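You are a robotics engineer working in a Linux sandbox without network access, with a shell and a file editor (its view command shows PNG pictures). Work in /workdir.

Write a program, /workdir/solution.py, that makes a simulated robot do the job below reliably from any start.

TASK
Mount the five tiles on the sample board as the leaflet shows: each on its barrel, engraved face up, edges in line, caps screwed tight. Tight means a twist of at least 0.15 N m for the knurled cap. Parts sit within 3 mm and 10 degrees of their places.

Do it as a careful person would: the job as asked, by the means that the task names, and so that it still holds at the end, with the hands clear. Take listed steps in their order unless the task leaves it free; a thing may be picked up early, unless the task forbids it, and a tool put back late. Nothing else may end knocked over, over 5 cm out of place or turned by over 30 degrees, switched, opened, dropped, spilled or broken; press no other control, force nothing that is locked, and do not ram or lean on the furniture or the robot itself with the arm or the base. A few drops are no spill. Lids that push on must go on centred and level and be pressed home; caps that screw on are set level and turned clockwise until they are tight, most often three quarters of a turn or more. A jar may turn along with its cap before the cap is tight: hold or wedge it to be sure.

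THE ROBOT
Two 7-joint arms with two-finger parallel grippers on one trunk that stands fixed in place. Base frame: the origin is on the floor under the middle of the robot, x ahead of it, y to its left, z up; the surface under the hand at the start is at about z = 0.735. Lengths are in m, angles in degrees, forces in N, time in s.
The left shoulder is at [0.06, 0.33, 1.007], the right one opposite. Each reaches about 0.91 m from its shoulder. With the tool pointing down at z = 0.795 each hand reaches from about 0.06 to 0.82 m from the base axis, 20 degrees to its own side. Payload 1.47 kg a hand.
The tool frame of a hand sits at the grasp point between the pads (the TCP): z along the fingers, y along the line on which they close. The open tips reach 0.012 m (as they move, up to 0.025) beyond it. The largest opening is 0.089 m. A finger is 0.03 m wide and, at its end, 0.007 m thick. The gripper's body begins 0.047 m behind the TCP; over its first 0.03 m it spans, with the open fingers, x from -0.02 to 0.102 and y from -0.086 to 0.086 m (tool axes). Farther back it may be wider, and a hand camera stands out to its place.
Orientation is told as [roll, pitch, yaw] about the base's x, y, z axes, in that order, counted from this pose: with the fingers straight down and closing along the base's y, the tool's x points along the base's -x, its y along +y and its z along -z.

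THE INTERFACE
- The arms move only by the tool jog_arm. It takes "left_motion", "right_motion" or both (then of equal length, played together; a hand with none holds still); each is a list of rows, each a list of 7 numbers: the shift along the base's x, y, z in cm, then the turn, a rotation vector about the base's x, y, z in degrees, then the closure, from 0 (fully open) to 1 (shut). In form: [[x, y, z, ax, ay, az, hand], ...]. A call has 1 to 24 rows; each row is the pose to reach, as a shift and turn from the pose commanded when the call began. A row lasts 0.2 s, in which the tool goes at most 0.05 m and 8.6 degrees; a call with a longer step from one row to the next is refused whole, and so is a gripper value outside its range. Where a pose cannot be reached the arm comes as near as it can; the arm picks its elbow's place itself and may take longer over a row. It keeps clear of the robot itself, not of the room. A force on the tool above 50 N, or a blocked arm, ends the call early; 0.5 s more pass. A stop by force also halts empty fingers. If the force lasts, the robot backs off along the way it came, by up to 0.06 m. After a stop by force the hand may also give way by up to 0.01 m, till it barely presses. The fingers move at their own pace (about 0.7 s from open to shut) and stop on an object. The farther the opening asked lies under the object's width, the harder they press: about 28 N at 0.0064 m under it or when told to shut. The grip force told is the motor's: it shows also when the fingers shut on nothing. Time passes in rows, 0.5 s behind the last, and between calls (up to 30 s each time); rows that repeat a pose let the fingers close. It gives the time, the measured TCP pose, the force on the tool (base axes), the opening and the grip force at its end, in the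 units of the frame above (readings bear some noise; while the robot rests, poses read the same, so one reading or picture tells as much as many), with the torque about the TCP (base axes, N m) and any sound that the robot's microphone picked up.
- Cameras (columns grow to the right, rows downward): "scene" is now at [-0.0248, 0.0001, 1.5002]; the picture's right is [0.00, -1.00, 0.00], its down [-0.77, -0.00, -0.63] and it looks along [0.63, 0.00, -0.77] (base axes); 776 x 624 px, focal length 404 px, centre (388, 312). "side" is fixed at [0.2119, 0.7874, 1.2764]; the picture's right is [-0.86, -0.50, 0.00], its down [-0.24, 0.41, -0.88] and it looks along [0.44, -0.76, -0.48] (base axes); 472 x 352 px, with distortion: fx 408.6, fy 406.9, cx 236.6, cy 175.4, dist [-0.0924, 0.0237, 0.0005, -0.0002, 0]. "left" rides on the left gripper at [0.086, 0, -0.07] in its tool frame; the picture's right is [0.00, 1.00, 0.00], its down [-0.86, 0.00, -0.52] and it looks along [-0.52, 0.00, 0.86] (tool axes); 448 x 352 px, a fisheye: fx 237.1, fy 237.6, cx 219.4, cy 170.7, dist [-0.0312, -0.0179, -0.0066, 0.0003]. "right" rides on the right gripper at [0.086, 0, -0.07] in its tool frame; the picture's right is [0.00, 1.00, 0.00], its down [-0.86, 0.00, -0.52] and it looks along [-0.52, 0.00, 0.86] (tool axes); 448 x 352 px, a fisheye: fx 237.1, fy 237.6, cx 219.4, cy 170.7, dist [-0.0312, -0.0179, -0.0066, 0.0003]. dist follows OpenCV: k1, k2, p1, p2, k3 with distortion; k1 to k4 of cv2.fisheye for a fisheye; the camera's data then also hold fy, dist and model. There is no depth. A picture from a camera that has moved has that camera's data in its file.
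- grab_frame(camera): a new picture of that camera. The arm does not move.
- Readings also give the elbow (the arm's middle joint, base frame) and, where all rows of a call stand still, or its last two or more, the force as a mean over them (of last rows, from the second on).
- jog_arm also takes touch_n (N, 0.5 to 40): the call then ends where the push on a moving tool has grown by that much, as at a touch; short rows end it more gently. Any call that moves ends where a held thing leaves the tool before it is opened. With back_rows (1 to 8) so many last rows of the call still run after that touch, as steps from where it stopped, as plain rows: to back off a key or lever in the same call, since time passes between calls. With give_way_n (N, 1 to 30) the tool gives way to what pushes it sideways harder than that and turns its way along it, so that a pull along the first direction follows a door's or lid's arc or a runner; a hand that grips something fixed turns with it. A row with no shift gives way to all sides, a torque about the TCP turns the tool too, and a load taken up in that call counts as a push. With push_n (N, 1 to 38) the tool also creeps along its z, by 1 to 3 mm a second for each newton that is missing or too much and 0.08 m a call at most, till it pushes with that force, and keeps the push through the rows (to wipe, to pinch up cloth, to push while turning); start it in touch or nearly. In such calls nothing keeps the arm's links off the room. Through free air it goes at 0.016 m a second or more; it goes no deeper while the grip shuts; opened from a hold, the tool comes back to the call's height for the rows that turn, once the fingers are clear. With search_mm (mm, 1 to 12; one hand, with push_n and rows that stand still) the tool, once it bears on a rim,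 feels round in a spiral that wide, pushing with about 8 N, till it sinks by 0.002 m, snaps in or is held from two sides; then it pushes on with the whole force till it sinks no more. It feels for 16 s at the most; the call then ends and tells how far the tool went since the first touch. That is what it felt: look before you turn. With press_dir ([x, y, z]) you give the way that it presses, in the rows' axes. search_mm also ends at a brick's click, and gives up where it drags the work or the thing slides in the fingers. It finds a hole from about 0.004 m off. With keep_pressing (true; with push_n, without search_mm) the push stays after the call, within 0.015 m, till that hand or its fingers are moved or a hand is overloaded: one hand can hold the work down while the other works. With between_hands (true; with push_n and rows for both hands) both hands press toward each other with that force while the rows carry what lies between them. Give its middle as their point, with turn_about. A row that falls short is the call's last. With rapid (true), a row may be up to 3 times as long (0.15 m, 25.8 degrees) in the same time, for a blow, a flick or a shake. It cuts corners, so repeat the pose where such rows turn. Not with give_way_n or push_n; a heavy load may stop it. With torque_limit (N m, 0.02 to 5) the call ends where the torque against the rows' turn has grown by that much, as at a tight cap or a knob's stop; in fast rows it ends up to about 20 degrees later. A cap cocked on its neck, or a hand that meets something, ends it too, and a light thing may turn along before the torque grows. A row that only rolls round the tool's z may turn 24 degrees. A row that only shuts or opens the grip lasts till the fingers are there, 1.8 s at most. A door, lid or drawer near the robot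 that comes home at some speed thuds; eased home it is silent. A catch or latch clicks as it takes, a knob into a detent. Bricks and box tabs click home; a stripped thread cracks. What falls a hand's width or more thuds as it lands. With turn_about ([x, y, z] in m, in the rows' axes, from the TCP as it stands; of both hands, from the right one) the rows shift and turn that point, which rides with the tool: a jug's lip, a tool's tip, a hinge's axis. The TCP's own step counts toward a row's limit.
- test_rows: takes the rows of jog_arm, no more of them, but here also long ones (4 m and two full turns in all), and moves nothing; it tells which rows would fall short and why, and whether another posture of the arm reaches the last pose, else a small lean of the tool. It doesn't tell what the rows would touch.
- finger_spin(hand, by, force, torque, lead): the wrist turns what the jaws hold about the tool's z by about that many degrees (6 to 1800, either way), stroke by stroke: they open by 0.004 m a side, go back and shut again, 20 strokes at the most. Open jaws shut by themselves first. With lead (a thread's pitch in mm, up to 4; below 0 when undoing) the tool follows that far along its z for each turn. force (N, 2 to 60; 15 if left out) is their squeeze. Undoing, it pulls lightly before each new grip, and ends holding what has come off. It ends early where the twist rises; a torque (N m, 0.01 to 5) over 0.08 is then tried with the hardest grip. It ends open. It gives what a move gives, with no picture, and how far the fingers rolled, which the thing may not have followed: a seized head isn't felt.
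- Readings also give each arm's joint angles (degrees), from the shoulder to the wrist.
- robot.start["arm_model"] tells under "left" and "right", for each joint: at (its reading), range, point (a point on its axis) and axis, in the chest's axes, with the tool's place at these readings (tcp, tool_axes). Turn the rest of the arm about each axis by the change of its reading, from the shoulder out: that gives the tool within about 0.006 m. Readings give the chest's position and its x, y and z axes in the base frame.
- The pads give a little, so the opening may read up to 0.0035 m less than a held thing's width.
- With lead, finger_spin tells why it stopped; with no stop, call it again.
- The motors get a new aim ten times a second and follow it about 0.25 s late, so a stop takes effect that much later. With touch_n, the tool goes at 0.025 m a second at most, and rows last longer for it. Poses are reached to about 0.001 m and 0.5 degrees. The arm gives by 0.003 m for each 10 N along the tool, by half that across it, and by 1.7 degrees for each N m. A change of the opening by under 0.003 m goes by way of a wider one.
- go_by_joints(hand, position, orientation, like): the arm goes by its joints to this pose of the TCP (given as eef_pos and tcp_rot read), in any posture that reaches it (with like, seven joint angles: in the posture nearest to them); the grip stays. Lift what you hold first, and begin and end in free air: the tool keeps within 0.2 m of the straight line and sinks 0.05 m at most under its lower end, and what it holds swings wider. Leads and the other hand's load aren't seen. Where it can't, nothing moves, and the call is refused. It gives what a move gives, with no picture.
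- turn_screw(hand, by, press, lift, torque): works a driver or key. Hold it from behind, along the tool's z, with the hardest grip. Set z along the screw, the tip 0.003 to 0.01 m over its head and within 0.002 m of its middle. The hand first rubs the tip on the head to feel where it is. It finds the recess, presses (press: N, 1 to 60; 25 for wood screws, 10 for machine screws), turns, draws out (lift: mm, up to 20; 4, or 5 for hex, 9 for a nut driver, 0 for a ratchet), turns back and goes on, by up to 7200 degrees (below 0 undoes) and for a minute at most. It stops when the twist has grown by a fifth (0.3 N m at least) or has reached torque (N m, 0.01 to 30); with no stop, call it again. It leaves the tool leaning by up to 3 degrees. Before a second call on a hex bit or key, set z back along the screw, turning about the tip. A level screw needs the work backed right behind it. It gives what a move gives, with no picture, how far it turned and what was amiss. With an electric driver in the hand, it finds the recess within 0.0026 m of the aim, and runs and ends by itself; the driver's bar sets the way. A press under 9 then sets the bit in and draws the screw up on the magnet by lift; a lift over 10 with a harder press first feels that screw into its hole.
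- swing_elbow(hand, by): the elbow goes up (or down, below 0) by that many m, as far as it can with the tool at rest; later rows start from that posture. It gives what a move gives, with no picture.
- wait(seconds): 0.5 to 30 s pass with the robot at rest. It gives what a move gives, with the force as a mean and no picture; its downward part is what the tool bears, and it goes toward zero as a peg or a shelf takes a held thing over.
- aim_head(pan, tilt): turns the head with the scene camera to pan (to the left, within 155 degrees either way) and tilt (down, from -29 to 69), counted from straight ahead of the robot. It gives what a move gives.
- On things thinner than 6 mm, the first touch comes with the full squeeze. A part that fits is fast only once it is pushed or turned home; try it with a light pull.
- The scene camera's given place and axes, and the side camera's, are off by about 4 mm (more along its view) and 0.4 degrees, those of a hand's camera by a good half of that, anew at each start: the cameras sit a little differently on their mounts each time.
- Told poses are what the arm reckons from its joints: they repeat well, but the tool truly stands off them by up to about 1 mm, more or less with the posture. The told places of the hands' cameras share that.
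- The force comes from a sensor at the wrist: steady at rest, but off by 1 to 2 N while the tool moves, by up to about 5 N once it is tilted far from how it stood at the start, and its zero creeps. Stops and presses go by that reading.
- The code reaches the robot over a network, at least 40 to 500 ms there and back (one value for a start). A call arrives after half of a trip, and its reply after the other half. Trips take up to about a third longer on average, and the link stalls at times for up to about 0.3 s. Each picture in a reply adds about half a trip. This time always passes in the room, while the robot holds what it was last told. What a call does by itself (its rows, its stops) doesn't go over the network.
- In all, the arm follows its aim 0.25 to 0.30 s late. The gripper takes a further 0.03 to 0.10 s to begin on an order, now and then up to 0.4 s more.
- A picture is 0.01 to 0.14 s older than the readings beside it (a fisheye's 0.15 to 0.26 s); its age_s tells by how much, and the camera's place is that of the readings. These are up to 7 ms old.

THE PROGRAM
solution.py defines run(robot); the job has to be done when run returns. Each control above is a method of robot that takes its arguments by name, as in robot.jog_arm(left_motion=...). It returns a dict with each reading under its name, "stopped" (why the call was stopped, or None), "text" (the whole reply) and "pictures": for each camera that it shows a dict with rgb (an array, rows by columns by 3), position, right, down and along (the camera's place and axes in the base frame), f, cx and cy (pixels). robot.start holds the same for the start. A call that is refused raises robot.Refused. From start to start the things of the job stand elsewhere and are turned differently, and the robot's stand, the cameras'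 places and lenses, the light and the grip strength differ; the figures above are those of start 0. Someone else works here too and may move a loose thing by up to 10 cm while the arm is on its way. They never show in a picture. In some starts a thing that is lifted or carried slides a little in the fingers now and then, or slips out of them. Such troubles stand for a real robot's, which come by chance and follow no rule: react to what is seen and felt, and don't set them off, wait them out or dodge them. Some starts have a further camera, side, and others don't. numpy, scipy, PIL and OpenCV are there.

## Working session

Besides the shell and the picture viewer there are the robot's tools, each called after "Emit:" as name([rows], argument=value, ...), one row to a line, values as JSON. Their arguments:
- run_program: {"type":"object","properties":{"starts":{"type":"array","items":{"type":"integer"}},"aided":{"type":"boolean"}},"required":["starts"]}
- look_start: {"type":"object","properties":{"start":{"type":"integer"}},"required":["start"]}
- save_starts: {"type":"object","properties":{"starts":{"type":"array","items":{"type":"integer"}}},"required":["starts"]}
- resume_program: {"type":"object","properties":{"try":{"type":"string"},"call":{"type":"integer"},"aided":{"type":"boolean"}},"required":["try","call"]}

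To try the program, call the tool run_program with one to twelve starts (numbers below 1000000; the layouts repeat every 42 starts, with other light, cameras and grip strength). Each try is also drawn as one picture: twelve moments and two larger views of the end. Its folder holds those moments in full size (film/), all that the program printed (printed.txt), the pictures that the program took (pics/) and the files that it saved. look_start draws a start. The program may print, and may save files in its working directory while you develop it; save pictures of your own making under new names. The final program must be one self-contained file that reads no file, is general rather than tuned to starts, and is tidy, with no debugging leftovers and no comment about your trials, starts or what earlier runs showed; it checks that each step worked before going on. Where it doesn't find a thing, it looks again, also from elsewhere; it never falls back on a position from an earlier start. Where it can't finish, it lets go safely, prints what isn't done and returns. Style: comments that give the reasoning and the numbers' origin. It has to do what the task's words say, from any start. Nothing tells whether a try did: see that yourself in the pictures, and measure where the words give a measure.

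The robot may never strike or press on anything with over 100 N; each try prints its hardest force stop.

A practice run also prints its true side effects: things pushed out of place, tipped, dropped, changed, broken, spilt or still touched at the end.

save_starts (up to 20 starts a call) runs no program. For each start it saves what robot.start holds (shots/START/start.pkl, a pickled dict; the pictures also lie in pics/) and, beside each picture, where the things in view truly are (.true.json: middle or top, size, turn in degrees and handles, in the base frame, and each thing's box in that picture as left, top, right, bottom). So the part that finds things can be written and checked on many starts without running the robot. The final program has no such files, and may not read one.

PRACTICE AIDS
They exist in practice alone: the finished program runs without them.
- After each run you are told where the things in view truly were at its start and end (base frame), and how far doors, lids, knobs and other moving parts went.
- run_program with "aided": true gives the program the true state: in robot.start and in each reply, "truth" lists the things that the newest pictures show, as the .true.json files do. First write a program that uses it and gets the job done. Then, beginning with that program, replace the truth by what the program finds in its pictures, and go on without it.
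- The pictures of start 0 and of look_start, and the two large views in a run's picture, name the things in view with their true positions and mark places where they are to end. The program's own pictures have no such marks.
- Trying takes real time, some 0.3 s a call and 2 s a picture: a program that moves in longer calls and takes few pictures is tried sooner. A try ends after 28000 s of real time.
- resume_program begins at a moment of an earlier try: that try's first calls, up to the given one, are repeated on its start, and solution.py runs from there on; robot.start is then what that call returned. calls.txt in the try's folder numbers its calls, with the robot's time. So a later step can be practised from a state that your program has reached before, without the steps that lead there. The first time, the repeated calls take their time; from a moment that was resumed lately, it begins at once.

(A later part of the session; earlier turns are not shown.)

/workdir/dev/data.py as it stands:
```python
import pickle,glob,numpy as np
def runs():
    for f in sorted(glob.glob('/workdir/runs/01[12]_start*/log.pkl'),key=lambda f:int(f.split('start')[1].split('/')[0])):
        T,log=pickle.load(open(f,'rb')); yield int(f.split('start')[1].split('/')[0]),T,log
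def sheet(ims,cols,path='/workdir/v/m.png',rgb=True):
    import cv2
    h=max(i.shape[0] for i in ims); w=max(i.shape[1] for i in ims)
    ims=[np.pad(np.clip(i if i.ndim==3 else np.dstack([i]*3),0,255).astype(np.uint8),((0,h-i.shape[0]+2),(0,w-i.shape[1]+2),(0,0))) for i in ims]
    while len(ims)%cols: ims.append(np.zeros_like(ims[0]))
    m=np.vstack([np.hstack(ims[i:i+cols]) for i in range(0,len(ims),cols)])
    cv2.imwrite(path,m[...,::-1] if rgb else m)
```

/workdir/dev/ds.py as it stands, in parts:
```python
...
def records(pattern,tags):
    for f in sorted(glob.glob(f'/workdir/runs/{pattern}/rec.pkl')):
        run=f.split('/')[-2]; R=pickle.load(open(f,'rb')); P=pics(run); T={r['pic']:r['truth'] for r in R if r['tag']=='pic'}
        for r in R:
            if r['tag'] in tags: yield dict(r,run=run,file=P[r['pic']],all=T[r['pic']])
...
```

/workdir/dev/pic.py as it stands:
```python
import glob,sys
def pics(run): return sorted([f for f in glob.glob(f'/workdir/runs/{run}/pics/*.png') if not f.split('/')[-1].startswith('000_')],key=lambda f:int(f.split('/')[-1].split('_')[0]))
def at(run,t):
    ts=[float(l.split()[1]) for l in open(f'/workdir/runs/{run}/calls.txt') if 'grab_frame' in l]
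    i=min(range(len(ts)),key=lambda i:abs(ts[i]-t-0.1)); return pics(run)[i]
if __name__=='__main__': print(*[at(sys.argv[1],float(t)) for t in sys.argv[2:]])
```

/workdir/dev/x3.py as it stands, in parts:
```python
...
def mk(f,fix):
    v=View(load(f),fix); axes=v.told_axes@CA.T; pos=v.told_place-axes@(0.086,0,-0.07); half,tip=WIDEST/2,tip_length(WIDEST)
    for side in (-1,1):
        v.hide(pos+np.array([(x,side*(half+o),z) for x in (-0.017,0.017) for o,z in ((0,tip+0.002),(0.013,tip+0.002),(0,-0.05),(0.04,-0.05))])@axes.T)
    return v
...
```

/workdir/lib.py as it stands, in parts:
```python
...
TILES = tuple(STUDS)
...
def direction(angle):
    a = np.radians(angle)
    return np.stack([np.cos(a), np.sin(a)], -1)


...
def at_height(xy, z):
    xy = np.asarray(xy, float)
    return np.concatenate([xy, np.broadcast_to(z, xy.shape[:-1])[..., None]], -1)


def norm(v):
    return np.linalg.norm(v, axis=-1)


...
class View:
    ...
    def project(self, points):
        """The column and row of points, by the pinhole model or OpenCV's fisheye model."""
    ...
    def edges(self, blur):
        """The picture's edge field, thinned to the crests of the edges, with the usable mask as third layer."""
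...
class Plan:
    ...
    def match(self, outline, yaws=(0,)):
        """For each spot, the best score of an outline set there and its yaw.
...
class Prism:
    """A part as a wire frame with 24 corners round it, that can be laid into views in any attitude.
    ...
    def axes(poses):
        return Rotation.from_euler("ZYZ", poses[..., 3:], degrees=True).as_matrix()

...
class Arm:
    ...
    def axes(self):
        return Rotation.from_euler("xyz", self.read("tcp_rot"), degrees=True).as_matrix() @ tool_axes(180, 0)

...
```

```bash
cd /workdir; cat src/c_stray.py src/b_prism.py; cat dev/x3.py
```

```text
RANDOM = np.random.default_rng(0)


def first_guesses(kind, centre, studs, count=30000):
    """Random poses of a dropped part round a spot, with the height of what it rests on in place of its middle's.

    It may rest on the table, the board or a front or back tile, and be flat, on its side or propped on something.
    A tile that leans steeply is hard to hit by chance, so it gets guesses of its own, facing away from given studs.
    """
    floors = (TABLE, TABLE, BOARD_TOP, BOARD_TOP, BOARD_TOP + 0.022, BOARD_TOP + 0.036)
    tilts = (0, 0, 12, 22, 40, 65, 90) if kind in TILES else (0, 40, 90, 90)
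    poses = np.c_[centre + RANDOM.uniform(-0.09, 0.09, (count, 2)), RANDOM.choice(floors, count),
                  RANDOM.uniform(0, 360, count), RANDOM.choice(tilts, count), RANDOM.uniform(0, 60, count)]
    studs = [stud for stud in studs if norm(stud - centre) < 0.11]
    if kind not in TILES or not studs:
        return poses
    leaning = poses.copy()
    away = direction(poses[:, 3] + RANDOM.normal(0, 25, count)) * RANDOM.uniform(0.006, 0.03, (count, 1))
    leaning[:, :3] = at_height(RANDOM.choice(studs, count) + away, RANDOM.choice(floors[1:4], count))
    leaning[:, 4] = RANDOM.uniform(30, 85, count)
    return np.r_[poses, leaning]


def unlike_metal(view, middles):
    """From 0 to 1, how far the colour round points is from the light, warm grey of barrels and caps.

    In any light their warmth is from 0 to 0.45 and their greenness from 0 to 0.1, unlike the table and the coloured
    tiles. They are seldom more than 0.15 darker than the picture's median, and the board mostly 0.4.
    """
    rgb, usable = view.sample(middles + at_height(0.005 * direction(np.arange(0, 360, 60)), 0)[:, None])
    brightness, warmth, greenness = shades(np.average(rgb, 0, usable[..., None] + np.full(3, 1e-6))).T
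    darker = np.median(shades(view.rgb[view.usable > 0][::50])[:, 0]) - brightness
    off = (darker - 0.15) / 0.4, abs(warmth - 0.22) / 0.25 - 1, abs(greenness - 0.03) / 0.08 - 1
    return np.where(usable.any(0), np.clip(np.max(off, 0), 0, 1), 0.5)


def find_stray(views, kind, poses, allowed, bears, lenient):
    """A dropped part in whatever attitude it came to rest, or None.

    The best of the guessed poses breed new ones, with a scatter that shrinks from 4 mm to 0.4 mm. `allowed` tells
    at which places a part counts, and `bears` where there is a surface to lie on.
    """
    prism = Prism(kind)
    poses[:, 2] += prism.depth(poses)
    for spread in (4, 3, 3, 2, 2, 1.5, 1.5, 1, 1, 0.7, 0.5, 0.4):
        underside = poses[:, 2] - prism.depth(poses)
        borne = np.where(poses[:, 4] % 90 == 0, bears(poses[:, :2], underside), underside > TABLE - 0.003)
        poses = poses[borne & allowed(poses[:, :3])]
        if not len(poses):
            return None
        # Chance matches come more easily to a pose that is free to tilt, to a tile on its edge, whose thin outline
        # fits any straight line, and to a small part. The handicaps make up for that.
        propped, blur = poses[:, 4] % 90 != 0, 2.0 if spread >= 2 else 1.0
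        if kind in TILES:
            scores = prism.score(views, poses, blur) - 0.12 * (poses[:, 4] > 45)
        else:
            scores = prism.score(views, poses, blur, 0.4 / max(spread, 1))
            scores -= 0.15 * np.mean([unlike_metal(view, poses[:, :3]) for view in views], 0)
        scores -= 0.06 * propped
        order = np.argsort(-scores)
        # The best pose of each cell breeds, so that one lucky guess does not crowd out the others.
        cells = np.round(poses[order][:, [0, 1, 2, 4]] / (0.004, 0.004, 0.004, 30))
        best = order[np.sort(np.unique(cells, axis=0, return_index=True)[1])]
        score, pose = scores[best[0]], poses[best[0]]
        parents = best[(RANDOM.random(2000) ** 2 * min(len(best), 50 * spread)).astype(int)]
        noise = RANDOM.normal(size=(2000, 6)) * spread * RANDOM.random((2000, 1)) * (0.001, 0.001, 0.001, 8, 3, 2)
        noise[:, 4] *= propped[parents]
        noise[:, 5] -= noise[:, 3]      # a new azimuth of the axis is not to spin a nearly flat part
        poses = np.r_[poses[best[:100]], poses[parents] + noise]
    dbg('  stray', kind, 'score', score, pose[:3], pose[3:])  #DBG
    # A tile in the open scores from 0.5 and chance mostly under 0.35; the small parts' handicaps take 0.07 off both.
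    # A part that lies against something scores in between, and is taken only when all else has failed.
    if score < (0.38 if lenient else 0.46) - 0.07 * (kind not in TILES):
        return None
    # The foot tells how deep the fingertips go: 1 cm under the middle is enough, and keeps them off what lies below.
    axes = prism.axes(pose)
    foot = pose[2] - min(prism.depth(pose), 0.009) - 0.001
    return Part(kind, pose[:2], azimuth(axes[:, 0 if kind in TILES else 2]), max(foot, TABLE), axes[:, 2])


class Prism:
    """A part as a wire frame with 24 corners round it, that can be laid into views in any attitude.

    A pose is a row of six: the part's middle, the azimuth and tilt of its axis, and its turn about that axis.
    """

    def __init__(self, kind):
        # Of a cap it is the knurled body, 11.6 mm high, that shows edges.
        self.half = 0.0058 if kind == "cap" else HEIGHT[kind] / 2
        angles = np.arange(0, 360, 15.0)
        rim = direction(angles) * WIDTH[kind] / 2
        if kind in TILES:
            rim /= np.cos(np.radians(angles % 60 - 30))[:, None]
        self.corners = np.array([at_height(rim, z) for z in (self.half, 0, -self.half)])
        side = turned(np.roll(rim, -1, 0) - rim, -90)
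        self.normals = at_height(side / norm(side)[:, None], 0)

    @staticmethod
    def axes(poses):
        return Rotation.from_euler("ZYZ", poses[..., 3:], degrees=True).as_matrix()

    def depth(self, poses):
        """How far the part reaches below its middle."""
        return -np.min(self.axes(poses)[..., 2, :] @ self.corners.reshape(-1, 3).T, -1)

    def score(self, views, poses, blur=1.0, strictness=0.0):
        """For each pose, the mean edge strength along the lines that the views would show of it.

        A line between a face that is seen and one that is not belongs to the silhouette and counts in full; one
        between two seen faces of the same colour is fainter and counts 0.4. A masked line earns 0.25, about what
        the best chance match does, so that it speaks neither for a pose nor against it. Strictness marks a pose down
        by how much its strength depends on the lines' direction, as it does between any two parallel edges.
        """
        if len(poses) > 10000:      # OpenCV's remap takes fewer than 32767 rows
            return np.concatenate([self.score(views, half, blur, strictness) for half in np.array_split(poses, 2)])
        axes, scores = self.axes(poses), []
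        points = poses[:, None, :3] + self.corners.reshape(-1, 3) @ axes.transpose(0, 2, 1)
        for view in views:
            eye = np.einsum("ni,nij->nj", view.place - poses[:, :3], axes)
            side = eye @ self.normals.T > np.sum(self.normals * self.corners[1], 1)
            rims = [(side ^ face) + 0.4 * (side & face) for face in (eye[:, 2:] > self.half, eye[:, 2:] < -self.half)]
            flanks = side ^ np.roll(side, 1, 1)
            top, waist, bottom = view.project(points).astype(np.float32).reshape(-1, 3, 24, 2).swapaxes(0, 1)
            start = np.hstack([top, bottom, top, bottom])
            end = np.hstack([np.roll(top, -1, 1), np.roll(bottom, -1, 1), waist, waist])
            (du, dv), (u, v) = np.moveaxis(end - start, -1, 0), np.moveaxis(end + start, -1, 0) / 2
            length = np.hypot(du, dv) + 1e-6
            weight = np.hstack([*rims, flanks, flanks]) * length
            cos, sin, usable = np.moveaxis(cv2.remap(view.edges(blur), u, v, cv2.INTER_LINEAR), -1, 0)
            twice = ((dv - 1j * du) / length) ** 2      # twice the angle of each line's normal, as a complex number
            strength = cos * twice.real + sin * twice.imag + 0.25 * (1 - usable)
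            mean = np.average(strength, 1, weight)
            scores.append(mean - strictness * abs(np.average((strength - mean[:, None]) * twice, 1, weight)))
        return np.mean(scores, 0)
"""re-run examine offline on recorded views"""
from ds import *
import lib
from lib import *
log=[]; lib.dbg=lambda *a: log.append(a)
lib.rec=lambda *a,**k:None
class Fake:
    def __init__(s,views): s.views=list(views); s.camera_fix=None
    def bearing(s,xy): return 0.
    def reaches(s,*a): return bool(s.views)
    def set_opening(s,w): pass
    def view(s): return s.views.pop(0)
CA=np.array([[0,1,0],[-0.857,0,-0.515],[-0.515,0,0.857]]).T
def mk(f,fix):
    v=View(load(f),fix); axes=v.told_axes@CA.T; pos=v.told_place-axes@(0.086,0,-0.07); half,tip=WIDEST/2,tip_length(WIDEST)
    for side in (-1,1):
        v.hide(pos+np.array([(x,side*(half+o),z) for x in (-0.017,0.017) for o,z in ((0,tip+0.002),(0.013,tip+0.002),(0,-0.05),(0.04,-0.05))])@axes.T)
    return v
SV={}
def examine(r):
    P=pics(r['run'])
    class R: start=pickle.load(open('/workdir/shots/0/start.pkl','rb'))
    job=Job(R()); b=job.bench; b.board=r['board']; b.mounted=r['mounted']
    if r['run'] not in SV:
        sv=Survey(View(load([p for p in P if p.endswith('scene.png')][0]))); sv.map_room(b.board); SV[r['run']]=sv
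    b.survey=SV[r['run']]; b.off_leaflet=lambda *a:True
    arm=Fake([mk(P[r['pic']-k],r['fix']) for k in range(r['n'])][::-1]); job.nearest_arm=lambda xy:arm; job.travel=lambda *a:None
    log.clear(); s=job.examine(r["kind"],r["centre"],0,1)
    return s,[l for l in log if 'stray' in l[0]]
if __name__=='__main__':
  for r in records(sys.argv[1],('examine',)):
    if (r['kind'] in TILES)!=(sys.argv[2]=='tile'): continue
    if len(sys.argv)>3 and not float(sys.argv[3])<r['t']<float(sys.argv[4]): continue
    s,l=examine(r); name={'cap':'knurled cap'}.get(r['kind'],r['kind']+' tile' if r['kind'] in TILES else r['kind'])
    T=[(t['centre'],t['tilt']) for t in r['all'] if t['name']==name and abs(np.array(t['centre'][:2])-r['centre']).max()<0.1 and not any(norm(np.array(t['centre'])-np.r_[placed(STUDS[st],r['board']),seat_height(k,st)+HEIGHT[k]/2])<0.007 for k,st in r['mounted'])]
    print(r['run'][4:],round(r['t']),r['kind'],*['%.2f %s %.0f'%(x[3],np.round(x[4],3),x[5][1]) for x in l],T,flush=True)
```

```bash
cd /workdir; cat dev/y6.py; grep -v '^   \.' runs/028_start310/printed.txt | awk '$1+0>1072' | grep -E 'stray' | cut -c1-150 | head -40; cd dev; python3 y6.py 028_start310:710 028_start310:717 028_start310:788 2>&1 | tail
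```

```text
from x3 import *
ims=[]
for a in sys.argv[1:]:
  pat,t=a.split(':')
  for r in records(pat,('examine',)):
    if round(r['t'])==int(t):
        s,l=examine(r); P=pics(r['run']); x=l[0]; pose=np.r_[x[4],x[5]]; pr=Prism(r['kind']); row=[]
        pts=pose[:3]+pr.corners[[0,2]].reshape(-1,3)@pr.axes(pose).T
        for k in range(r['n']):
            v=mk(P[r['pic']-k],r['fix']); uv=v.project(pts); c=uv.mean(0).astype(int)
            im=cv2.copyMakeBorder(v.rgb.astype(np.uint8)[...,::-1],200,200,200,200,cv2.BORDER_CONSTANT); c=np.clip(c,-100,(540,440))
            im=cv2.resize(im[c[1]+160:c[1]+240,c[0]+160:c[0]+240],None,fx=3,fy=3)
            for p in (uv-c+40+0.5)*3: cv2.circle(im,tuple(p.astype(int)),1,(0,255,0),-1)
            row.append(im)
        while len(row)<3: row.append(row[0]*0)
        im=np.hstack(row); cv2.putText(im,'%s %s %.2f'%(a,r['kind'],x[3]),(3,14),0,0.5,(0,255,255)); ims.append(im)
if len(ims)%2: ims.append(ims[0]*0)
cv2.imwrite('/tmp/a.png',np.vstack([np.hstack(ims[i:i+2]) for i in range(0,len(ims),2)]))
1072.2   stray black score 0.224 [0.7965 -0.5224 0.7889] [264.11 38.87 59.68]
1081.6   stray black score 0.252 [0.8221 -0.0580 0.7893] [77.54 44.98 -11.53]
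1093.2   stray black score 0.204 [0.9745 0.6765 0.8053] [44.43 35.71 76.61]
1105.7   stray black score 0.200 [0.8499 -0.3170 0.7640] [177.68 90.00 1.15]
1118.6   stray black score 0.217 [0.9681 0.6732 0.8010] [358.51 44.98 -0.80]
1132.1   stray black score 0.213 [0.9665 -0.5199 0.7984] [268.40 44.67 44.18]
1145.9   stray black score 0.263 [0.5972 0.0963 0.7559] [20.45 0.00 73.21]
1154.3   stray black score 0.219 [0.6114 0.1814 0.7720] [200.67 0.00 69.96]
1162.5   stray black score 0.213 [0.6347 0.3289 0.7501] [263.38 0.00 99.05]
1173.0   stray black score 0.317 [0.6708 0.1165 0.7565] [353.34 44.43 9.32]
1180.2   stray black score 0.273 [0.6152 0.1513 0.7500] [200.64 0.00 69.63]
1187.9   stray black score 0.209 [0.6591 0.2250 0.8057] [-9.75 44.92 43.40]
1197.0   stray black score 0.284 [0.6351 0.0416 0.7500] [304.20 0.00 27.46]
1204.9   stray black score 0.288 [0.5953 0.0951 0.7532] [207.94 0.00 123.65]
1213.0   stray black score 0.313 [0.6449 0.2193 0.7676] [-0.05 85.65 58.34]
1221.2   stray black score 0.282 [0.6352 0.0405 0.7500] [272.22 0.00 -1.71]
1229.0   stray black score 0.280 [0.6149 0.1493 0.7500] [95.91 0.00 -3.30]
1237.5   stray black score 0.246 [0.6349 0.3289 0.7500] [100.34 0.00 83.56]
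1247.6   stray black score 0.273 [0.6397 0.0452 0.7500] [58.97 0.00 57.45]
1257.0   stray black score 0.256 [0.6241 0.2195 0.7501] [18.78 0.00 9.09]
1265.2   stray black score 0.251 [0.6904 0.2221 0.7403] [239.61 0.00 28.97]
1273.8   stray black score 0.285 [0.6345 0.0399 0.7507] [270.37 0.00 6.58]
1282.5   stray black score 0.299 [0.5955 0.0992 0.7707] [123.10 37.88 -31.62]
1290.5   stray black score 0.262 [0.6486 0.2407 0.7777] [0.07 73.08 56.11]
```

View /tmp/a.png

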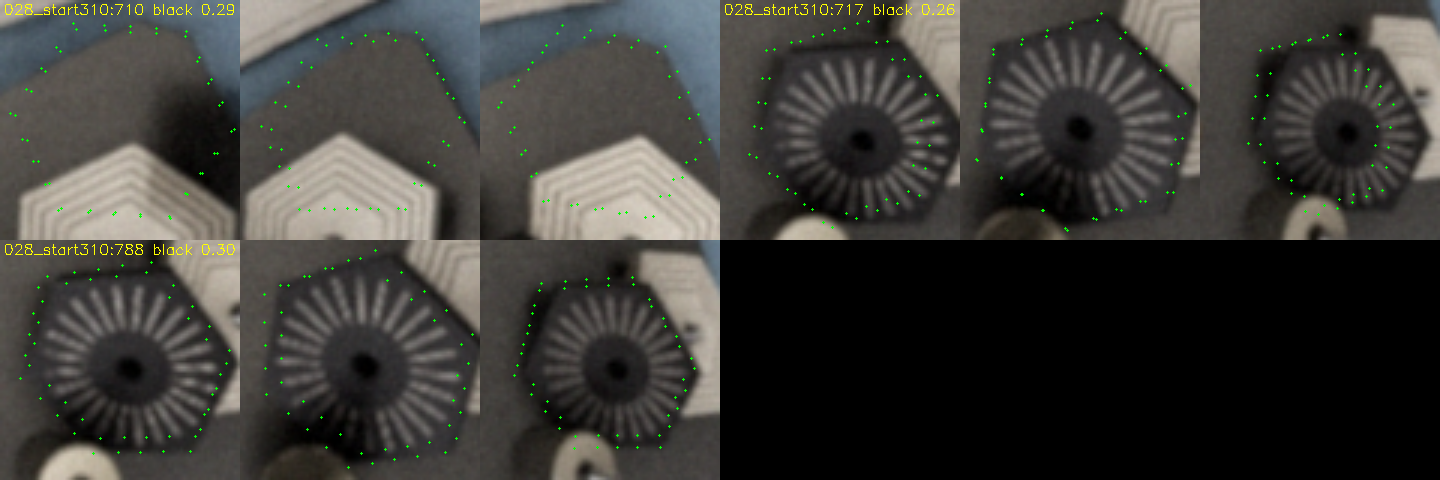

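```bash
cd /workdir; sed -n 1,150p src/c_see.py
```

```text
# ======== Finding things ========

# The shades of each tile's face less those of the table round it, as measured; None is the bare table.
TILE_SHADES = {"white": (0.35, 0.38, -0.01), "beige": (0.10, 0.85, 0.07), "black": (-0.92, 0.38, -0.03),
               "red": (-0.63, 1.30, -0.52), "teal": (-0.50, -0.42, 0.33), None: (0, 0, 0)}
# The radius at which a round part's top face shows its edge.
RIM = {"short barrel": 0.0119, "tall barrel": 0.0119, "cap": 0.0105}


class Part:
    """A tile, barrel or cap at a place.

    `foot` is the height of the underside, `axis` the way that the face which belongs on top looks, and `yaw` the
    way to a corner of a tile. A part is `sure` once a hand camera has had a close look at it.
    """

    def __init__(self, kind, xy, yaw=0.0, foot=TABLE, axis=UP):
        self.kind, self.xy, self.yaw, self.foot, self.axis = kind, np.array(xy, float), yaw, foot, axis
        self.top = foot + HEIGHT[kind]
        self.radius = 0.031 if kind in TILES else 0.012
        self.sure = False

    def distance(self, xy):
        """How far points lie outside the part, seen from above."""
        if self.kind in TILES:
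            return np.max(abs((xy - self.xy) @ direction(self.yaw + np.array([30, 90, 150])).T), -1) - 0.027
        return norm(xy - self.xy) - self.radius

    def hull(self):
        """Corners round the part, with 2 mm to spare for the blur of its edges."""
        angles = self.yaw + np.arange(0, 360, 60 if self.kind in TILES else 20)
        return np.vstack([at_height(self.xy + (self.radius + 0.002) * direction(angles), z)
                          for z in (self.foot, self.top)])


def ring(view, xy, radii, z):
    """Shades in 36 directions round a point, each the median over the radii."""
    rgb, usable = view.sample(at_height(xy + np.array(radii)[:, None, None] * direction(np.arange(0, 360, 10)), z))
    return shades(np.median(rgb, 0)), usable.all(0)


def contrast(view, xy, inner, outer, z, quantile=0.5):
    """The shades of an inner ring less those of an outer one; none unless a third of both is in sight.

    Comparing direction by direction keeps a shadow that falls across both from counting.
    """
    (inside, a), (outside, b) = ring(view, xy, inner, z), ring(view, xy, outer, z)
    return np.quantile((inside - outside)[a & b], quantile, 0) if np.sum(a & b) >= 12 else np.zeros(3)


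def tile_shades(view, xy):
    """The face between a tile's bore and its flats, against the table 1 cm beyond its corners."""
    return contrast(view, xy, np.arange(0.008, 0.025, 0.002), (0.039, 0.041, 0.043), TABLE + 0.008)


def tile_colour(seen):
    """The nearest of the tiles' colours. Glare upsets brightness most and greenness least, hence the weights."""
    return min(TILE_SHADES, key=lambda name: norm((seen - TILE_SHADES[name]) * (0.5, 1, 2)))


def board_distance(xy, board):
    return np.max(abs(turned(xy - board[:2], -board[2])) - BOARD_HALF, -1)


def lettering_in_front(view, board):
    """How much more the front margin varies in brightness than the back one; the lettering is on the front one."""
    x, y = np.meshgrid(np.linspace(-0.08, 0.08, 80), np.linspace(0.048, 0.060, 7))
    bright = []
    for side in (-1, 1):
        rgb, usable = view.sample(at_height(placed(np.stack([x, side * y], -1), board), BOARD_TOP))
        strip = np.where(usable, shades(rgb)[..., 0], np.nan)[:, usable.all(0)]
        bright.append(np.median(np.ptp(strip, axis=0)) if strip.size else 0)
    return bright[0] - bright[1]


class Survey:
    """The table as the head camera shows it, on a 2 mm grid that spans more than the arms reach."""

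    def __init__(self, view):
        self.view = view
        self.plan = plan = Plan(view, (0.70, 0.1), (0.46, 0.85), 0.002, TABLE + 0.006)
        # Most of what lies in front of the robot is bare table, so the median tint there is the table's. The bare
        # table is the largest patch of that tint; a second round follows the tint's drift across it. White and
        # black tiles, nearest to the table in tint, are 0.38 off, and 0.13 is a third of that. A pixel that is
        # bright in all channels has lost its tint.
        tint = cv2.GaussianBlur(shades(plan.rgb)[..., 1:], (0, 0), 1.5)
        middle = plan.usable & (abs(plan.xy - (0.6, 0.1)) < (0.2, 0.45)).all(-1)
        usual = np.median(tint[middle], 0)
        for _ in range(2):
            alike = plan.usable & (norm(tint - usual) < 0.13) & (plan.rgb.min(-1) < 235)
            self.bare = self.largest(ndi.binary_opening(alike, iterations=2))
            weight = self.bare.astype(np.float32)[..., None]
            usual = cv2.blur(tint * weight, (61, 61)) / (cv2.blur(weight, (61, 61))[..., None] + 1e-6)
        self.warmer, self.greener = np.moveaxis(tint - np.where(usual == 0, np.median(tint[middle], 0), usual), -1, 0)
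        table = np.zeros(self.bare.shape, np.uint8)
        cv2.fillConvexPoly(table, cv2.convexHull(cv2.findNonZero(self.bare.astype(np.uint8))), 1)
        self.table = table > 0

    @staticmethod
    def largest(mask):
        labels, count = ndi.label(mask)
        return labels == 1 + np.argmax(np.bincount(labels.ravel(), minlength=2)[1:])

    def at(self, image, xy):
        """The values of one of the survey's maps at points."""
        column, row = np.moveaxis((np.asarray(xy) - self.plan.xy[0, 0]) / self.plan.step, -1, 0)
        return ndi.map_coordinates(image, [np.atleast_1d(row), np.atleast_1d(column)], order=0,
                                   mode="nearest").reshape(np.shape(row))

    def find_board(self):
        """The pose of the best match of the board's outline that has bare table round it and none within."""
        plan = Plan(self.view, (0.62, 0.1), (0.42, 0.6), 0.003, BOARD_TOP, blur=1.3)
        score, yaw = plan.match(BOARD_OUTLINE, range(0, 180, 3))
        points, normals = BOARD_OUTLINE
        for i in plan.peaks(score, 0.45, 0.03):
            pose = np.r_[plan.xy[i], yaw[i]]
            inside, outside = (self.at(self.bare, placed(points + d * normals, pose)).mean() for d in (-0.02, 0.025))
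            if inside < 0.1 and outside > 0.6:
                pose = Fit([self.view], BOARD_OUTLINE, pose, BOARD_TOP, (0.008, 0.004), (0.01, 0.01, 3), True).pose
                return pose + (0, 0, 180 * (lettering_in_front(self.view, pose) < 0))
        return None

    def signed_distance(self, mask):
        """For each spot, how far it lies within a mask; below 0 outside."""
        return (ndi.distance_transform_edt(mask) - ndi.distance_transform_edt(~mask)) * self.plan.step

    def map_room(self, board):
        """Finds the leaflet's foot and the distance of every spot to the other big things and the table's edge."""
        # A big thing covers a disc of 9 cm, which no part does: a tile is 6.2 cm over its corners. Growing it again by
        # 14 mm gives it back its corners, but also takes in the near half of a part that touches it.
        off_board = board_distance(self.plan.xy, board) > 0.03
        covered = ndi.binary_fill_holes(self.table & ~self.bare & off_board).astype(np.uint8)
        big = cv2.morphologyEx(covered, cv2.MORPH_OPEN, cv2.getStructuringElement(cv2.MORPH_ELLIPSE, (45, 45)))
        big = (cv2.dilate(big, np.ones((15, 15), np.uint8)) & covered) > 0
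        # The leaflet stands upright and hides more table than anything else; a green thing beside it is not part of
        # it. Of its outline, only the foot is at the table's height. That is the straight line through the most of
        # its nearest points, among the lines through two of them that lie 100 rows, or half its width, apart.
        paper = self.largest(ndi.binary_opening(big & (self.greener < 0.08), iterations=5))
        rows = np.flatnonzero(paper.any(1))
        if len(rows) <= 100:
            raise Setback("the leaflet is not to be seen")
        front = self.plan.xy[rows, paper[rows].argmax(1)]
        x, y = front[max((abs((front - a) @ direction(azimuth(b - a) + 90)) < 0.004
                          for a, b in zip(front, front[100:])), key=np.sum)].T
        line, middle = np.polyfit(y, x, 1), (y[0] + y[-1]) / 2
        self.leaflet = np.r_[np.polyval(line, middle), middle, -np.degrees(np.arctan(line[0]))]
        self.leaflet_half = max((y[-1] - y[0]) / 2, 0.21)       # it is 0.42 m wide
        self.to_clutter = self.signed_distance(~big | (self.leaflet_gap(at_height(self.plan.xy, TABLE)) < 0.03))
```

```bash
cd /workdir; grep -H -E 'DROPPED (black|white|beige|red|teal)' runs/02[0-8]*/printed.txt runs/01*/printed.txt 2>/dev/null | grep black | sed 's#runs/##; s#/printed.txt##' | cut -c1-150; ls runs | cut -d_ -f1 | sort -u | tr '\n' ' '; du -sh runs; cat dev/ds.py; ls dev
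```

```text
023_start126:475.9 DROPPED black t 0.463 (((0.692, -0.121, 0.739), 0))
023_start133:690.6 DROPPED black t 0.652 (((0.528, -0.094, 0.739), 0))
023_start138:393.5 DROPPED black t 0.965 (((0.369, 0.027, 0.760), 17))
024_start186:504.0 DROPPED black t 1 (((0.577, -0.060, 0.767), 30))
024_start191:557.8 DROPPED black t 0.874 (((0.447, 0.084, 0.761), 18))
024_start198:408.9 DROPPED black t 0.840 (((0.641, -0.206, 0.747), 18))
024_start202:388.3 DROPPED black t 0.887 (((0.496, -0.171, 0.748), 17))
025_start186:495.3 DROPPED black t 1 (((0.569, -0.055, 0.760), 17))
025_start191:578.0 DROPPED black t 0.874 (((0.438, 0.060, 0.760), 16))
026_start222:616.7 DROPPED black t 0.347 (((0.442, -0.093, 0.739), 0))
026_start225:550.0 DROPPED black t 0.430 (((0.710, -0.169, 0.739), 0))
026_start229:522.2 DROPPED black t 0.962 (((0.468, 0.315, 0.761), 18))
026_start231:565.4 DROPPED black t 1 (((0.527, 0.045, 0.753), 0))
028_start310:681.0 DROPPED black t 0.406 (((0.595, 0.100, 0.768), 36))
028_start312:530.2 DROPPED black t 0.609 (((0.539, -0.185, 0.739), 0))
028_start313:400.1 DROPPED black t 0.313 (((0.554, 0.199, 0.739), 0))
028_start316:802.4 DROPPED black t 0.510 (((0.553, -0.008, 0.739), 0))
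019_start126:DROPPED black t 0.16 at [ 0.701 -0.133  0.84 ] onboard 0.043 -> ([0.708, -0.147, 0.739], 0, [0.735, 0.743], 'dist 0.016', 'board 0.057')
019_start128:DROPPED black t 1.00 at [0.626 0.02  0.84 ] onboard -0.032 -> ([0.62, 0.018, 0.761], 16, [0.748, 0.775], 'dist 0.006', 'board -0.030')
019_start129:DROPPED black t 0.98 at [ 0.493 -0.044  0.852] onboard -0.032 -> ([0.496, -0.073, 0.753], 0, [0.749, 0.757], 'dist 0.029', 'board -0.003'
019_start131:DROPPED black t 0.81 at [0.565 0.007 0.849] onboard -0.027 -> ([0.554, -0.012, 0.753], 0, [0.749, 0.757], 'dist 0.022', 'board -0.009')
019_start132:DROPPED black t 1.00 at [0.522 0.024 0.852] onboard -0.040 -> ([0.507, -0.008, 0.753], 0, [0.749, 0.757], 'dist 0.035', 'board -0.008')
019_start133:DROPPED black t 0.69 at [ 0.53  -0.071  0.851] onboard 0.008 -> ([0.527, -0.085, 0.747], 15, [0.734, 0.759], 'dist 0.015', 'board 0.023')
019_start138:DROPPED black t 0.63 at [ 0.408 -0.027  0.836] onboard 0.019 -> ([0.402, -0.024, 0.748], 18, [0.733, 0.764], 'dist 0.007', 'board 0.014')
002 004 005 006 007 008 009 010 011 012 013 014 015 016 017 018 019 020 021 022 023 024 025 026 027 028 6.3G	runs
import pickle,glob,sys,json,cv2,numpy as np
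sys.path.insert(0,'/workdir/dev'); sys.path.insert(0,'/workdir')
from data import sheet
from pic import pics
def load(f):
    d=json.load(open(f[:-4]+'.json')); d['rgb']=cv2.imread(f)[...,::-1].copy(); return d
def records(pattern,tags):
    for f in sorted(glob.glob(f'/workdir/runs/{pattern}/rec.pkl')):
        run=f.split('/')[-2]; R=pickle.load(open(f,'rb')); P=pics(run); T={r['pic']:r['truth'] for r in R if r['tag']=='pic'}
        for r in R:
            if r['tag'] in tags: yield dict(r,run=run,file=P[r['pic']],all=T[r['pic']])
def strays():
    G={}
    for r in records('019_start*',('stray',)): G.setdefault((r['run'],r['n']),[]).append(r)
    return list(G.values())
crop.py
data.py
dropexp.py
ds.py
e1.py
e2.py
e3.py
e4.py
e5.py
e6.py
e7.py
ed.py
ev.sh
fix.pkl
held.py
holes.pkl
hook.py
hook0.py
lib0.py
lib1.py
mkhook.py
mont.py
pic.py
same.py
t1.py
t2.py
t3.py
t4.py
t5.py
t6.py
t7.py
t8.py
t9.py
truth40.pkl
u1.py
u2.py
u3.py
u4.py
u5.py
u6.py
u7.py
vis0.py
w1.py
w2.py
w3.py
w4.py
w5.py
w6.py
wb.pkl
x1.py
x10.py
x11.py
x2.py
x3.py
x4.py
x5.py
x6.py
x7.py
x8.py
x9.py
y1.py
y2.py
y3.py
y4.py
y5.py
y6.py
y7.py
y8.py
```

```bash
cd /workdir/dev; cat y8.py | head -50; echo; cat y7.py | head -40; cd ..; grep -H -E 'stray black' runs/02[3-6]*/printed.txt | sed 's#runs/##; s#/printed.txt##' | awk '$5>0.3' | cut -c1-130 | head -50
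```

```text
"""round searches: present code, three seeds"""
from x3 import *
orig=lib.find_stray
OUT=[]
def wrapper(views,kind,poses,allowed,bears,lenient):
    res=[]
    for k in range(3):
        log.clear(); orig(views,kind,first_guesses(kind,r['centre'],[]),allowed,bears,True); l=[x for x in log if 'stray' in x[0]]
        res.append((l[0][3],l[0][4],l[0][5][1]) if l else (0,np.zeros(3),0))
    OUT[:]=res
lib.find_stray=wrapper
OLD={}
for f in ('/tmp/y4a.txt','/tmp/y4b.txt'):
    for l in open(f):
        p=l.split()
        if len(p)>12 and p[3]=='|' and (float(p[9])>=0.355 or (float(p[9])>0.27 and 'T []' not in l)) and not (p[0]=='025_start205' and p[2]=='cap'): OLD[p[0],int(p[1])]=' '.join(p[3:8])
part=int(sys.argv[1]); i=0
for r in records('02[4-7]*',('examine',)):
    if (r['run'],round(r['t'])) not in OLD or r['kind'] in TILES: continue
    i+=1
    if i%2!=part: continue
    OUT[:]=[]; examine(r); name={'cap':'knurled cap'}.get(r['kind'],r['kind'])
    T=[(np.array(t['centre']),t['tilt']) for t in r.get('all') or [] if t['name']==name and abs(np.array(t['centre'][:2])-r['centre']).max()<0.13 and not any(norm(np.array(t['centre'])-np.r_[placed(STUDS[st],r['board']),seat_height(k,st)+HEIGHT[k]/2])<0.007 for k,st in r['mounted'])]
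    def hit(p): return '*' if any(norm(t[0]-p)<0.007 for t in T) else '_'
    if OUT: print(r['run'],round(r['t']),r['kind'][:5].strip(),OLD[r['run'],round(r['t'])],*['| %.2f %s %.3f %2.0f'%(s,hit(p),p[2],tl) for s,p,tl in OUT],'T',[(np.round(turned(t[0][:2]-r['board'][:2],-r['board'][2])*1e3).astype(int).tolist(),round(float(t[0][2]),3),round(t[1])) for t in T if t[1]%180 or t[0][2]>0.75],flush=True)

"""round searches: variants"""
from x3 import *
import inspect, textwrap
orig=lib.find_stray; um=lib.unlike_metal
src=textwrap.dedent(inspect.getsource(lib.Prism.score)).replace("scores.append(np.sum(weight * (along + 0.25 * (1 - usable)), 1) / weight.sum(1))",
"""val = along + 0.25 * (1 - usable); weight = weight / weight.sum(1, keepdims=True); m = np.sum(weight * val, 1)
        aniso = abs(np.sum(weight * (val - m[:, None]) * (du + 1j * dv) ** 2 / length ** 2, 1))
        scores.append(m - LAM[0] * aniso)""")
lib.LAM=[0]; exec(src,lib.__dict__); lib.Prism.score=lib.score
def dark(view,middles):
    spots = middles + at_height(0.005 * direction(np.arange(0, 360, 60)), 0)[:, None]
    b, warmth, greenness = shades(view.sample(spots)[0].mean(0)).T
    if not hasattr(view,'ref'): view.ref=np.median(shades(view.rgb[view.usable>0])[:,0])
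    return np.clip(np.max([abs(warmth - 0.22) / 0.25-1, abs(greenness - 0.03) / 0.08 - 1,(view.ref-b-0.15)/0.4*view.sample(spots)[1].all(0)],0), 0, 1)
OUT=[]
def wrapper(views,kind,poses,allowed,bears,lenient):
    res=[]
    for f,lam in ((dark,0),(um,0.4),(dark,0.4)):
        lib.unlike_metal=f; lib.LAM[0]=lam
        log.clear(); orig(views,kind,poses.copy(),allowed,bears,True); l=[x for x in log if 'stray' in x[0]]
        res.append((l[0][3],l[0][4],l[0][5][1]) if l else (0,np.zeros(3),0))
    lib.LAM[0]=0; OUT[:]=res
lib.find_stray=wrapper
OLD={}
for f in ('/tmp/y4a.txt','/tmp/y4b.txt'):
    for l in open(f):
        p=l.split()
        if len(p)>12 and p[3]=='|' and (float(p[9])>=0.355 or (float(p[9])>0.27 and 'T []' not in l)) and not (p[0]=='025_start205' and p[2]=='cap'): OLD[p[0],int(p[1])]=' '.join(p[8:13])
part=int(sys.argv[1]); i=0
for r in records('02[4-7]*',('examine',)):
    if (r['run'],round(r['t'])) not in OLD or r['kind'] in TILES: continue
    i+=1
    if i%2!=part: continue
    OUT[:]=[]; examine(r); name={'cap':'knurled cap'}.get(r['kind'],r['kind'])
    T=[(np.array(t['centre']),t['tilt']) for t in r.get('all') or [] if t['name']==name and abs(np.array(t['centre'][:2])-r['centre']).max()<0.1 and not any(norm(np.array(t['centre'])-np.r_[placed(STUDS[st],r['board']),seat_height(k,st)+HEIGHT[k]/2])<0.007 for k,st in r['mounted'])]
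    def hit(p): return '*' if any(norm(t[0]-p)<0.007 for t in T) else '_'
    if OUT: print(r['run'],round(r['t']),r['kind'][:5].strip(),OLD[r['run'],round(r['t'])],*['| %.2f %s %.3f %2.0f'%(s,hit(p),p[2],tl) for s,p,tl in OUT],'T',[(np.round(turned(t[0][:2]-r['board'][:2],-r['board'][2])*1e3).astype(int).tolist(),round(float(t[0][2]),3),round(t[1])) for t in T if t[1]%180 or t[0][2]>0.75],flush=True)
023_start126:492.3   stray black score 0.737 [0.6924 -0.1198 0.7394] [-25.03 0.00 65.21]
023_start133:710.4   stray black score 0.770 [0.5275 -0.0933 0.7390] [195.51 0.00 13.70]
023_start138:409.8   stray black score 0.518 [0.3690 0.0282 0.7590] [-29.64 18.05 88.60]
023_start138:431.4   stray black score 0.340 [0.4417 -0.0852 0.7393] [353.79 0.00 36.88]
024_start186:535.0   stray black score 0.576 [0.5756 -0.0610 0.7673] [223.69 29.97 -10.28]
024_start186:557.2   stray black score 0.321 [0.5500 -0.1697 0.7399] [32.14 0.00 46.45]
024_start191:577.1   stray black score 0.390 [0.4459 0.0847 0.7606] [347.92 18.39 18.67]
024_start191:585.0   stray black score 0.477 [0.4467 0.0843 0.7602] [-5.82 20.35 71.62]
024_start198:426.4   stray black score 0.307 [0.6045 -0.1536 0.7420] [15.15 0.00 40.95]
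024_start198:432.6   stray black score 0.652 [0.6406 -0.2047 0.7500] [252.16 20.87 41.49]
024_start198:452.6   stray black score 0.611 [0.6401 -0.2065 0.7500] [16.53 0.00 37.05]
024_start198:472.6   stray black score 0.613 [0.6403 -0.2071 0.7500] [68.14 0.00 46.08]
024_start198:493.8   stray black score 0.320 [0.6039 -0.1546 0.7416] [46.41 0.00 10.00]
024_start198:500.1   stray black score 0.792 [0.6421 -0.2226 0.7394] [279.01 0.00 20.76]
024_start198:519.5   stray black score 0.302 [0.6490 -0.2682 0.7394] [132.21 0.00 48.50]
024_start202:404.7   stray black score 0.632 [0.4956 -0.1727 0.7487] [-62.72 20.13 95.21]
024_start202:430.6   stray black score 0.421 [0.5409 -0.2661 0.7360] [340.14 0.00 -31.50]
025_start184:504.2   stray black score 0.683 [0.5387 -0.3444 0.7621] [182.97 90.00 29.05]
025_start184:520.5   stray black score 0.337 [0.5692 -0.3471 0.7406] [81.35 0.00 70.86]
025_start186:540.0   stray black score 0.585 [0.5675 -0.0556 0.7623] [188.26 19.92 28.55]
025_start186:561.9   stray black score 0.329 [0.5453 -0.1718 0.7374] [90.39 0.00 -11.60]
025_start191:609.2   stray black score 0.446 [0.4377 0.0607 0.7586] [333.96 20.75 72.93]
025_start191:624.8   stray black score 0.606 [0.4379 0.0606 0.7601] [311.31 18.43 -26.44]
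025_start205:510.9   stray black score 0.326 [0.4780 -0.3393 0.7368] [207.85 0.00 29.59]
025_start207:453.5   stray black score 0.635 [0.3829 -0.0548 0.7622] [44.02 90.00 31.71]
025_start207:471.1   stray black score 0.322 [0.5000 -0.0118 0.7720] [140.89 0.00 68.04]
026_start223:708.9   stray black score 0.394 [0.5000 -0.1649 0.7379] [86.44 0.00 59.14]
026_start225:591.5   stray black score 0.490 [0.7187 -0.1807 0.7360] [270.32 0.00 15.17]
026_start225:638.5   stray black score 0.497 [0.7245 -0.1743 0.7360] [111.57 0.00 53.08]
026_start225:670.1   stray black score 0.422 [0.6264 -0.1771 0.7360] [150.52 0.00 49.75]
026_start227:645.9   stray black score 0.336 [0.6756 -0.0042 0.7387] [198.08 0.00 74.05]
026_start227:653.0   stray black score 0.329 [0.5428 0.1070 0.7500] [11.45 0.00 80.79]
026_start229:565.5   stray black score 0.619 [0.4679 0.3159 0.7607] [303.80 19.29 25.04]
026_start231:600.3   stray black score 0.324 [0.5305 0.0528 0.7654] [249.47 0.16 81.54]
026_start231:607.4   stray black score 0.687 [0.5266 0.0441 0.7529] [80.41 0.00 5.20]
026_start231:633.2   stray black score 0.320 [0.5310 0.1518 0.7405] [119.28 0.00 39.63]
026_start237:442.4   stray black score 0.638 [0.4733 -0.3742 0.7620] [356.79 90.00 30.57]
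026_start237:492.9   stray black score 0.662 [0.4535 -0.1573 0.7618] [21.77 90.00 30.79]
026_start237:541.2   stray black score 0.382 [0.4683 -0.1082 0.7379] [184.14 0.00 29.90]
026_start238:602.5   stray black score 0.308 [0.4939 -0.2453 0.7365] [156.31 0.00 97.81]
```

```bash
cd /workdir/dev; cat > z1.py <<'EOF'
"""engraving cue at logged tile finds"""
from x3 import *
import re
rows=[]
for pat in ('024*','025*','026*','028*'):
  L={}
  for r in records(pat,('examine',)):
    if r['kind'] not in TILES: continue
    if r['run'] not in L:
        L[r['run']]={}
        for l in open(f"/workdir/runs/{r['run']}/printed.txt"):
            m=re.match(r'([\d.]+)\s+stray (\w+) score ([\d.]+) \[(.*?)\] \[(.*?)\]',l)
            if m: L[r['run']][round(float(m[1]),1)]=(float(m[3]),np.array((m[4]+' '+m[5]).split(),float))
    hit=[v for k,v in L[r['run']].items() if abs(k-r['t'])<0.15]
    if not hit or hit[0][0]<0.26: continue
    s,pose=hit[0]; P=pics(r['run']); views=[mk(P[r['pic']-k],r['fix']) for k in range(r['n'])]
    T=[t for t in r.get('all') or [] if t['name']==r['kind']+' tile']
    true=[t for t in T if norm(np.array(t['centre'])-pose[:3])<0.008]
    ax=Prism.axes(pose); out=[]
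    for blur in (1.0,2.0):
      e=[]
      for v in views:
        up=np.sign((v.place-pose[:3])@ax[:,2])
        pts=pose[:3]+np.vstack([at_height(rad*direction(np.arange(0,360,15)),0.004*up) for rad in (0.011,0.016,0.021)])@ax.T
        uv=v.project(pts).astype(np.float32)[None]
        c,sn,u=np.moveaxis(cv2.remap(v.edges(blur),uv[...,0],uv[...,1],cv2.INTER_LINEAR)[0],-1,0)
        e.append(np.hypot(c,sn).mean())
      out.append(np.mean(e))
    print(r['run'][:3],r['run'][9:],round(r['t']),r['kind'],'%.2f'%s,'e %.2f %.2f'%tuple(out),'tilt %.0f'%pose[4],'TRUE %d'%true[0]['tilt'] if true else '-',flush=True)
EOF
timeout 500 python3 z1.py > /tmp/z1.txt; grep TRUE /tmp/z1.txt | awk '{print $4,$5,$7,$8,$12}' | sort | column -c 200; echo; grep -v TRUE /tmp/z1.txt | awk '$5>0.3{print $4,$5,$7,$8,$10}' | sort -k2 | column -c 200
```

```text
bash: column: command not found
bash: column: command not found
```

```bash
cd /workdir/dev; grep TRUE /tmp/z1.txt | awk '{print $4,$5,$7,$8,$12}' | sort | paste - - - - - ; echo; grep -v TRUE /tmp/z1.txt | awk '$5>0.31{print $4,$5,$7,$8,$10}' | sort -k2 | paste - - - - -
```

```text
beige 0.28 0.32 0.47 0	beige 0.28 0.32 0.47 0	beige 0.28 0.37 0.44 0	beige 0.29 0.36 0.45 0	beige 0.30 0.32 0.50 0
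beige 0.32 0.38 0.45 0	beige 0.34 0.35 0.50 0	beige 0.52 0.28 0.41 18	beige 0.63 0.30 0.43 17	beige 0.64 0.62 0.75 90
beige 0.77 0.37 0.34 0	beige 0.87 0.25 0.39 0	beige 0.87 0.26 0.39 0	black 0.26 0.45 0.51 0	black 0.27 0.42 0.43 36
black 0.28 0.45 0.43 0	black 0.28 0.46 0.46 0	black 0.30 0.46 0.46 0	black 0.30 0.47 0.42 36	black 0.30 0.48 0.44 36
black 0.31 0.46 0.49 0	black 0.32 0.47 0.47 0	black 0.32 0.47 0.47 0	black 0.33 0.47 0.48 0	black 0.33 0.48 0.51 0
black 0.34 0.48 0.48 0	black 0.34 0.48 0.49 0	black 0.38 0.48 0.49 0	black 0.39 0.36 0.36 18	black 0.39 0.50 0.55 0
black 0.45 0.48 0.45 16	black 0.48 0.48 0.44 18	black 0.58 0.46 0.48 30	black 0.58 0.52 0.46 17	black 0.61 0.45 0.40 16
black 0.61 0.56 0.53 17	black 0.61 0.59 0.55 17	black 0.62 0.46 0.39 18	black 0.63 0.56 0.50 17	black 0.64 0.52 0.67 90
black 0.64 0.54 0.68 90	black 0.65 0.49 0.48 18	black 0.66 0.60 0.71 90	black 0.68 0.58 0.71 90	black 0.69 0.44 0.42 0
black 0.79 0.48 0.45 0	red 0.27 0.51 0.58 0	red 0.28 0.43 0.56 0	red 0.28 0.45 0.59 0	red 0.29 0.32 0.42 180
red 0.29 0.44 0.55 0	red 0.32 0.44 0.57 0	red 0.34 0.49 0.58 0	red 0.54 0.30 0.36 0	red 0.55 0.46 0.55 27
red 0.62 0.40 0.46 25	red 0.63 0.70 0.80 90	red 0.68 0.42 0.50 0	red 0.69 0.74 0.81 90	red 0.71 0.29 0.28 180
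red 0.71 0.45 0.49 0	red 0.71 0.74 0.83 90	red 0.73 0.39 0.46 0	red 0.74 0.42 0.48 19	red 0.75 0.47 0.51 0
red 0.76 0.42 0.50 19	red 0.77 0.45 0.53 16	red 0.78 0.38 0.46 0	red 0.78 0.39 0.45 0	red 0.78 0.44 0.52 16
red 0.78 0.45 0.53 16	red 0.79 0.40 0.48 18	red 0.82 0.37 0.44 0	red 0.83 0.38 0.46 0	red 0.83 0.43 0.49 0
red 0.84 0.24 0.34 180	red 0.86 0.36 0.42 180	red 0.86 0.40 0.47 0	teal 0.27 0.41 0.51 0	teal 0.27 0.45 0.52 0
teal 0.28 0.44 0.52 0	teal 0.28 0.47 0.54 0	teal 0.29 0.43 0.52 0	teal 0.29 0.44 0.52 0	teal 0.29 0.45 0.54 0
teal 0.30 0.47 0.54 0	teal 0.32 0.41 0.51 0	teal 0.35 0.42 0.51 0	teal 0.35 0.46 0.57 0	teal 0.36 0.43 0.54 0
teal 0.37 0.51 0.57 0	teal 0.38 0.46 0.55 0	teal 0.50 0.50 0.53 31	teal 0.56 0.44 0.46 0	teal 0.58 0.42 0.48 35
teal 0.59 0.48 0.55 90	teal 0.62 0.42 0.50 19	teal 0.62 0.66 0.71 90	teal 0.63 0.46 0.49 20	teal 0.65 0.41 0.49 19
teal 0.65 0.60 0.67 90	teal 0.66 0.67 0.81 90	teal 0.69 0.42 0.47 0	teal 0.71 0.14 0.15 180	teal 0.71 0.40 0.46 0
teal 0.75 0.26 0.38 0	teal 0.75 0.32 0.37 180	teal 0.76 0.30 0.35 180	teal 0.78 0.28 0.33 180	teal 0.78 0.31 0.36 180
teal 0.79 0.32 0.43 0	teal 0.85 0.06 0.04 180	white 0.26 0.23 0.25 0	white 0.28 0.15 0.18 0	white 0.29 0.28 0.24 0
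white 0.30 0.14 0.19 0	white 0.30 0.27 0.30 0	white 0.34 0.31 0.25 0	white 0.36 0.29 0.29 0	white 0.48 0.04 0.02 17
white 0.64 0.34 0.56 90	white 0.65 0.67 0.76 90	white 0.66 0.63 0.73 90	white 0.70 0.12 0.03 32	white 0.71 0.07 0.06 17
white 0.74 0.07 0.06 0	white 0.81 0.01 0.01 180	white 0.81 0.11 0.06 0	white 0.81 0.15 0.05 0	white 0.81 0.26 0.05 0
white 0.82 0.01 0.01 180	white 0.83 0.08 0.07 0	white 0.83 0.18 0.11 0	white 0.84 0.15 0.17 180	white 0.85 0.08 0.08 180
white 0.86 0.09 0.10 180				

beige 0.32 0.06 0.07 0	black 0.32 0.07 0.06 0	black 0.32 0.11 0.16 0	teal 0.32 0.17 0.19 0	teal 0.32 0.17 0.20 0
black 0.32 0.17 0.22 44	black 0.32 0.18 0.18 0	beige 0.32 0.18 0.19 0	teal 0.32 0.18 0.19 0	black 0.32 0.20 0.19 0
black 0.32 0.22 0.21 0	red 0.32 0.22 0.23 0	white 0.32 0.24 0.24 0	teal 0.32 0.25 0.24 0	teal 0.32 0.27 0.30 0
red 0.32 0.27 0.31 0	teal 0.32 0.29 0.31 0	teal 0.32 0.36 0.48 45	black 0.32 0.43 0.47 0	teal 0.32 0.49 0.64 90
teal 0.32 0.57 0.68 90	black 0.32 0.63 0.71 74	teal 0.33 0.10 0.11 0	teal 0.33 0.11 0.14 0	teal 0.33 0.17 0.21 0
teal 0.33 0.17 0.21 0	teal 0.33 0.18 0.21 0	black 0.33 0.18 0.22 0	beige 0.33 0.21 0.20 0	white 0.33 0.22 0.31 19
teal 0.33 0.41 0.42 68	black 0.33 0.47 0.55 86	black 0.33 0.77 0.78 74	teal 0.34 0.03 0.03 0	beige 0.34 0.05 0.07 0
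red 0.34 0.17 0.19 0	beige 0.34 0.36 0.42 0	black 0.34 0.61 0.69 75	teal 0.34 0.67 0.76 53	beige 0.34 0.72 0.78 90
beige 0.35 0.24 0.23 0	white 0.35 0.30 0.25 0	teal 0.36 0.05 0.06 0	white 0.36 0.33 0.27 0	teal 0.36 0.72 0.83 48
teal 0.36 0.77 0.80 90	teal 0.37 0.46 0.61 90	black 0.37 0.78 0.86 68	beige 0.38 0.37 0.42 0	red 0.38 0.40 0.52 0
teal 0.38 0.55 0.58 43	white 0.39 0.24 0.26 0	teal 0.39 0.46 0.55 0	teal 0.39 0.78 0.81 63	beige 0.40 0.39 0.40 21
teal 0.40 0.41 0.47 25	white 0.41 0.21 0.18 35	black 0.42 0.39 0.45 0	teal 0.42 0.46 0.47 -9	black 0.42 0.46 0.56 0
teal 0.43 0.46 0.51 45	red 0.43 0.47 0.57 0	red 0.44 0.44 0.52 0	black 0.49 0.43 0.55 0	black 0.50 0.44 0.55 0
teal 0.52 0.47 0.38 -2	teal 0.76 0.30 0.36 0	teal 0.76 0.34 0.40 0	teal 0.78 0.33 0.39 0	teal 0.81 0.29 0.34 0
white 0.82 0.14 0.16 0	white 0.84 0.08 0.09 0	white 0.84 0.11 0.12 0	white 0.86 0.15 0.17 0	
```

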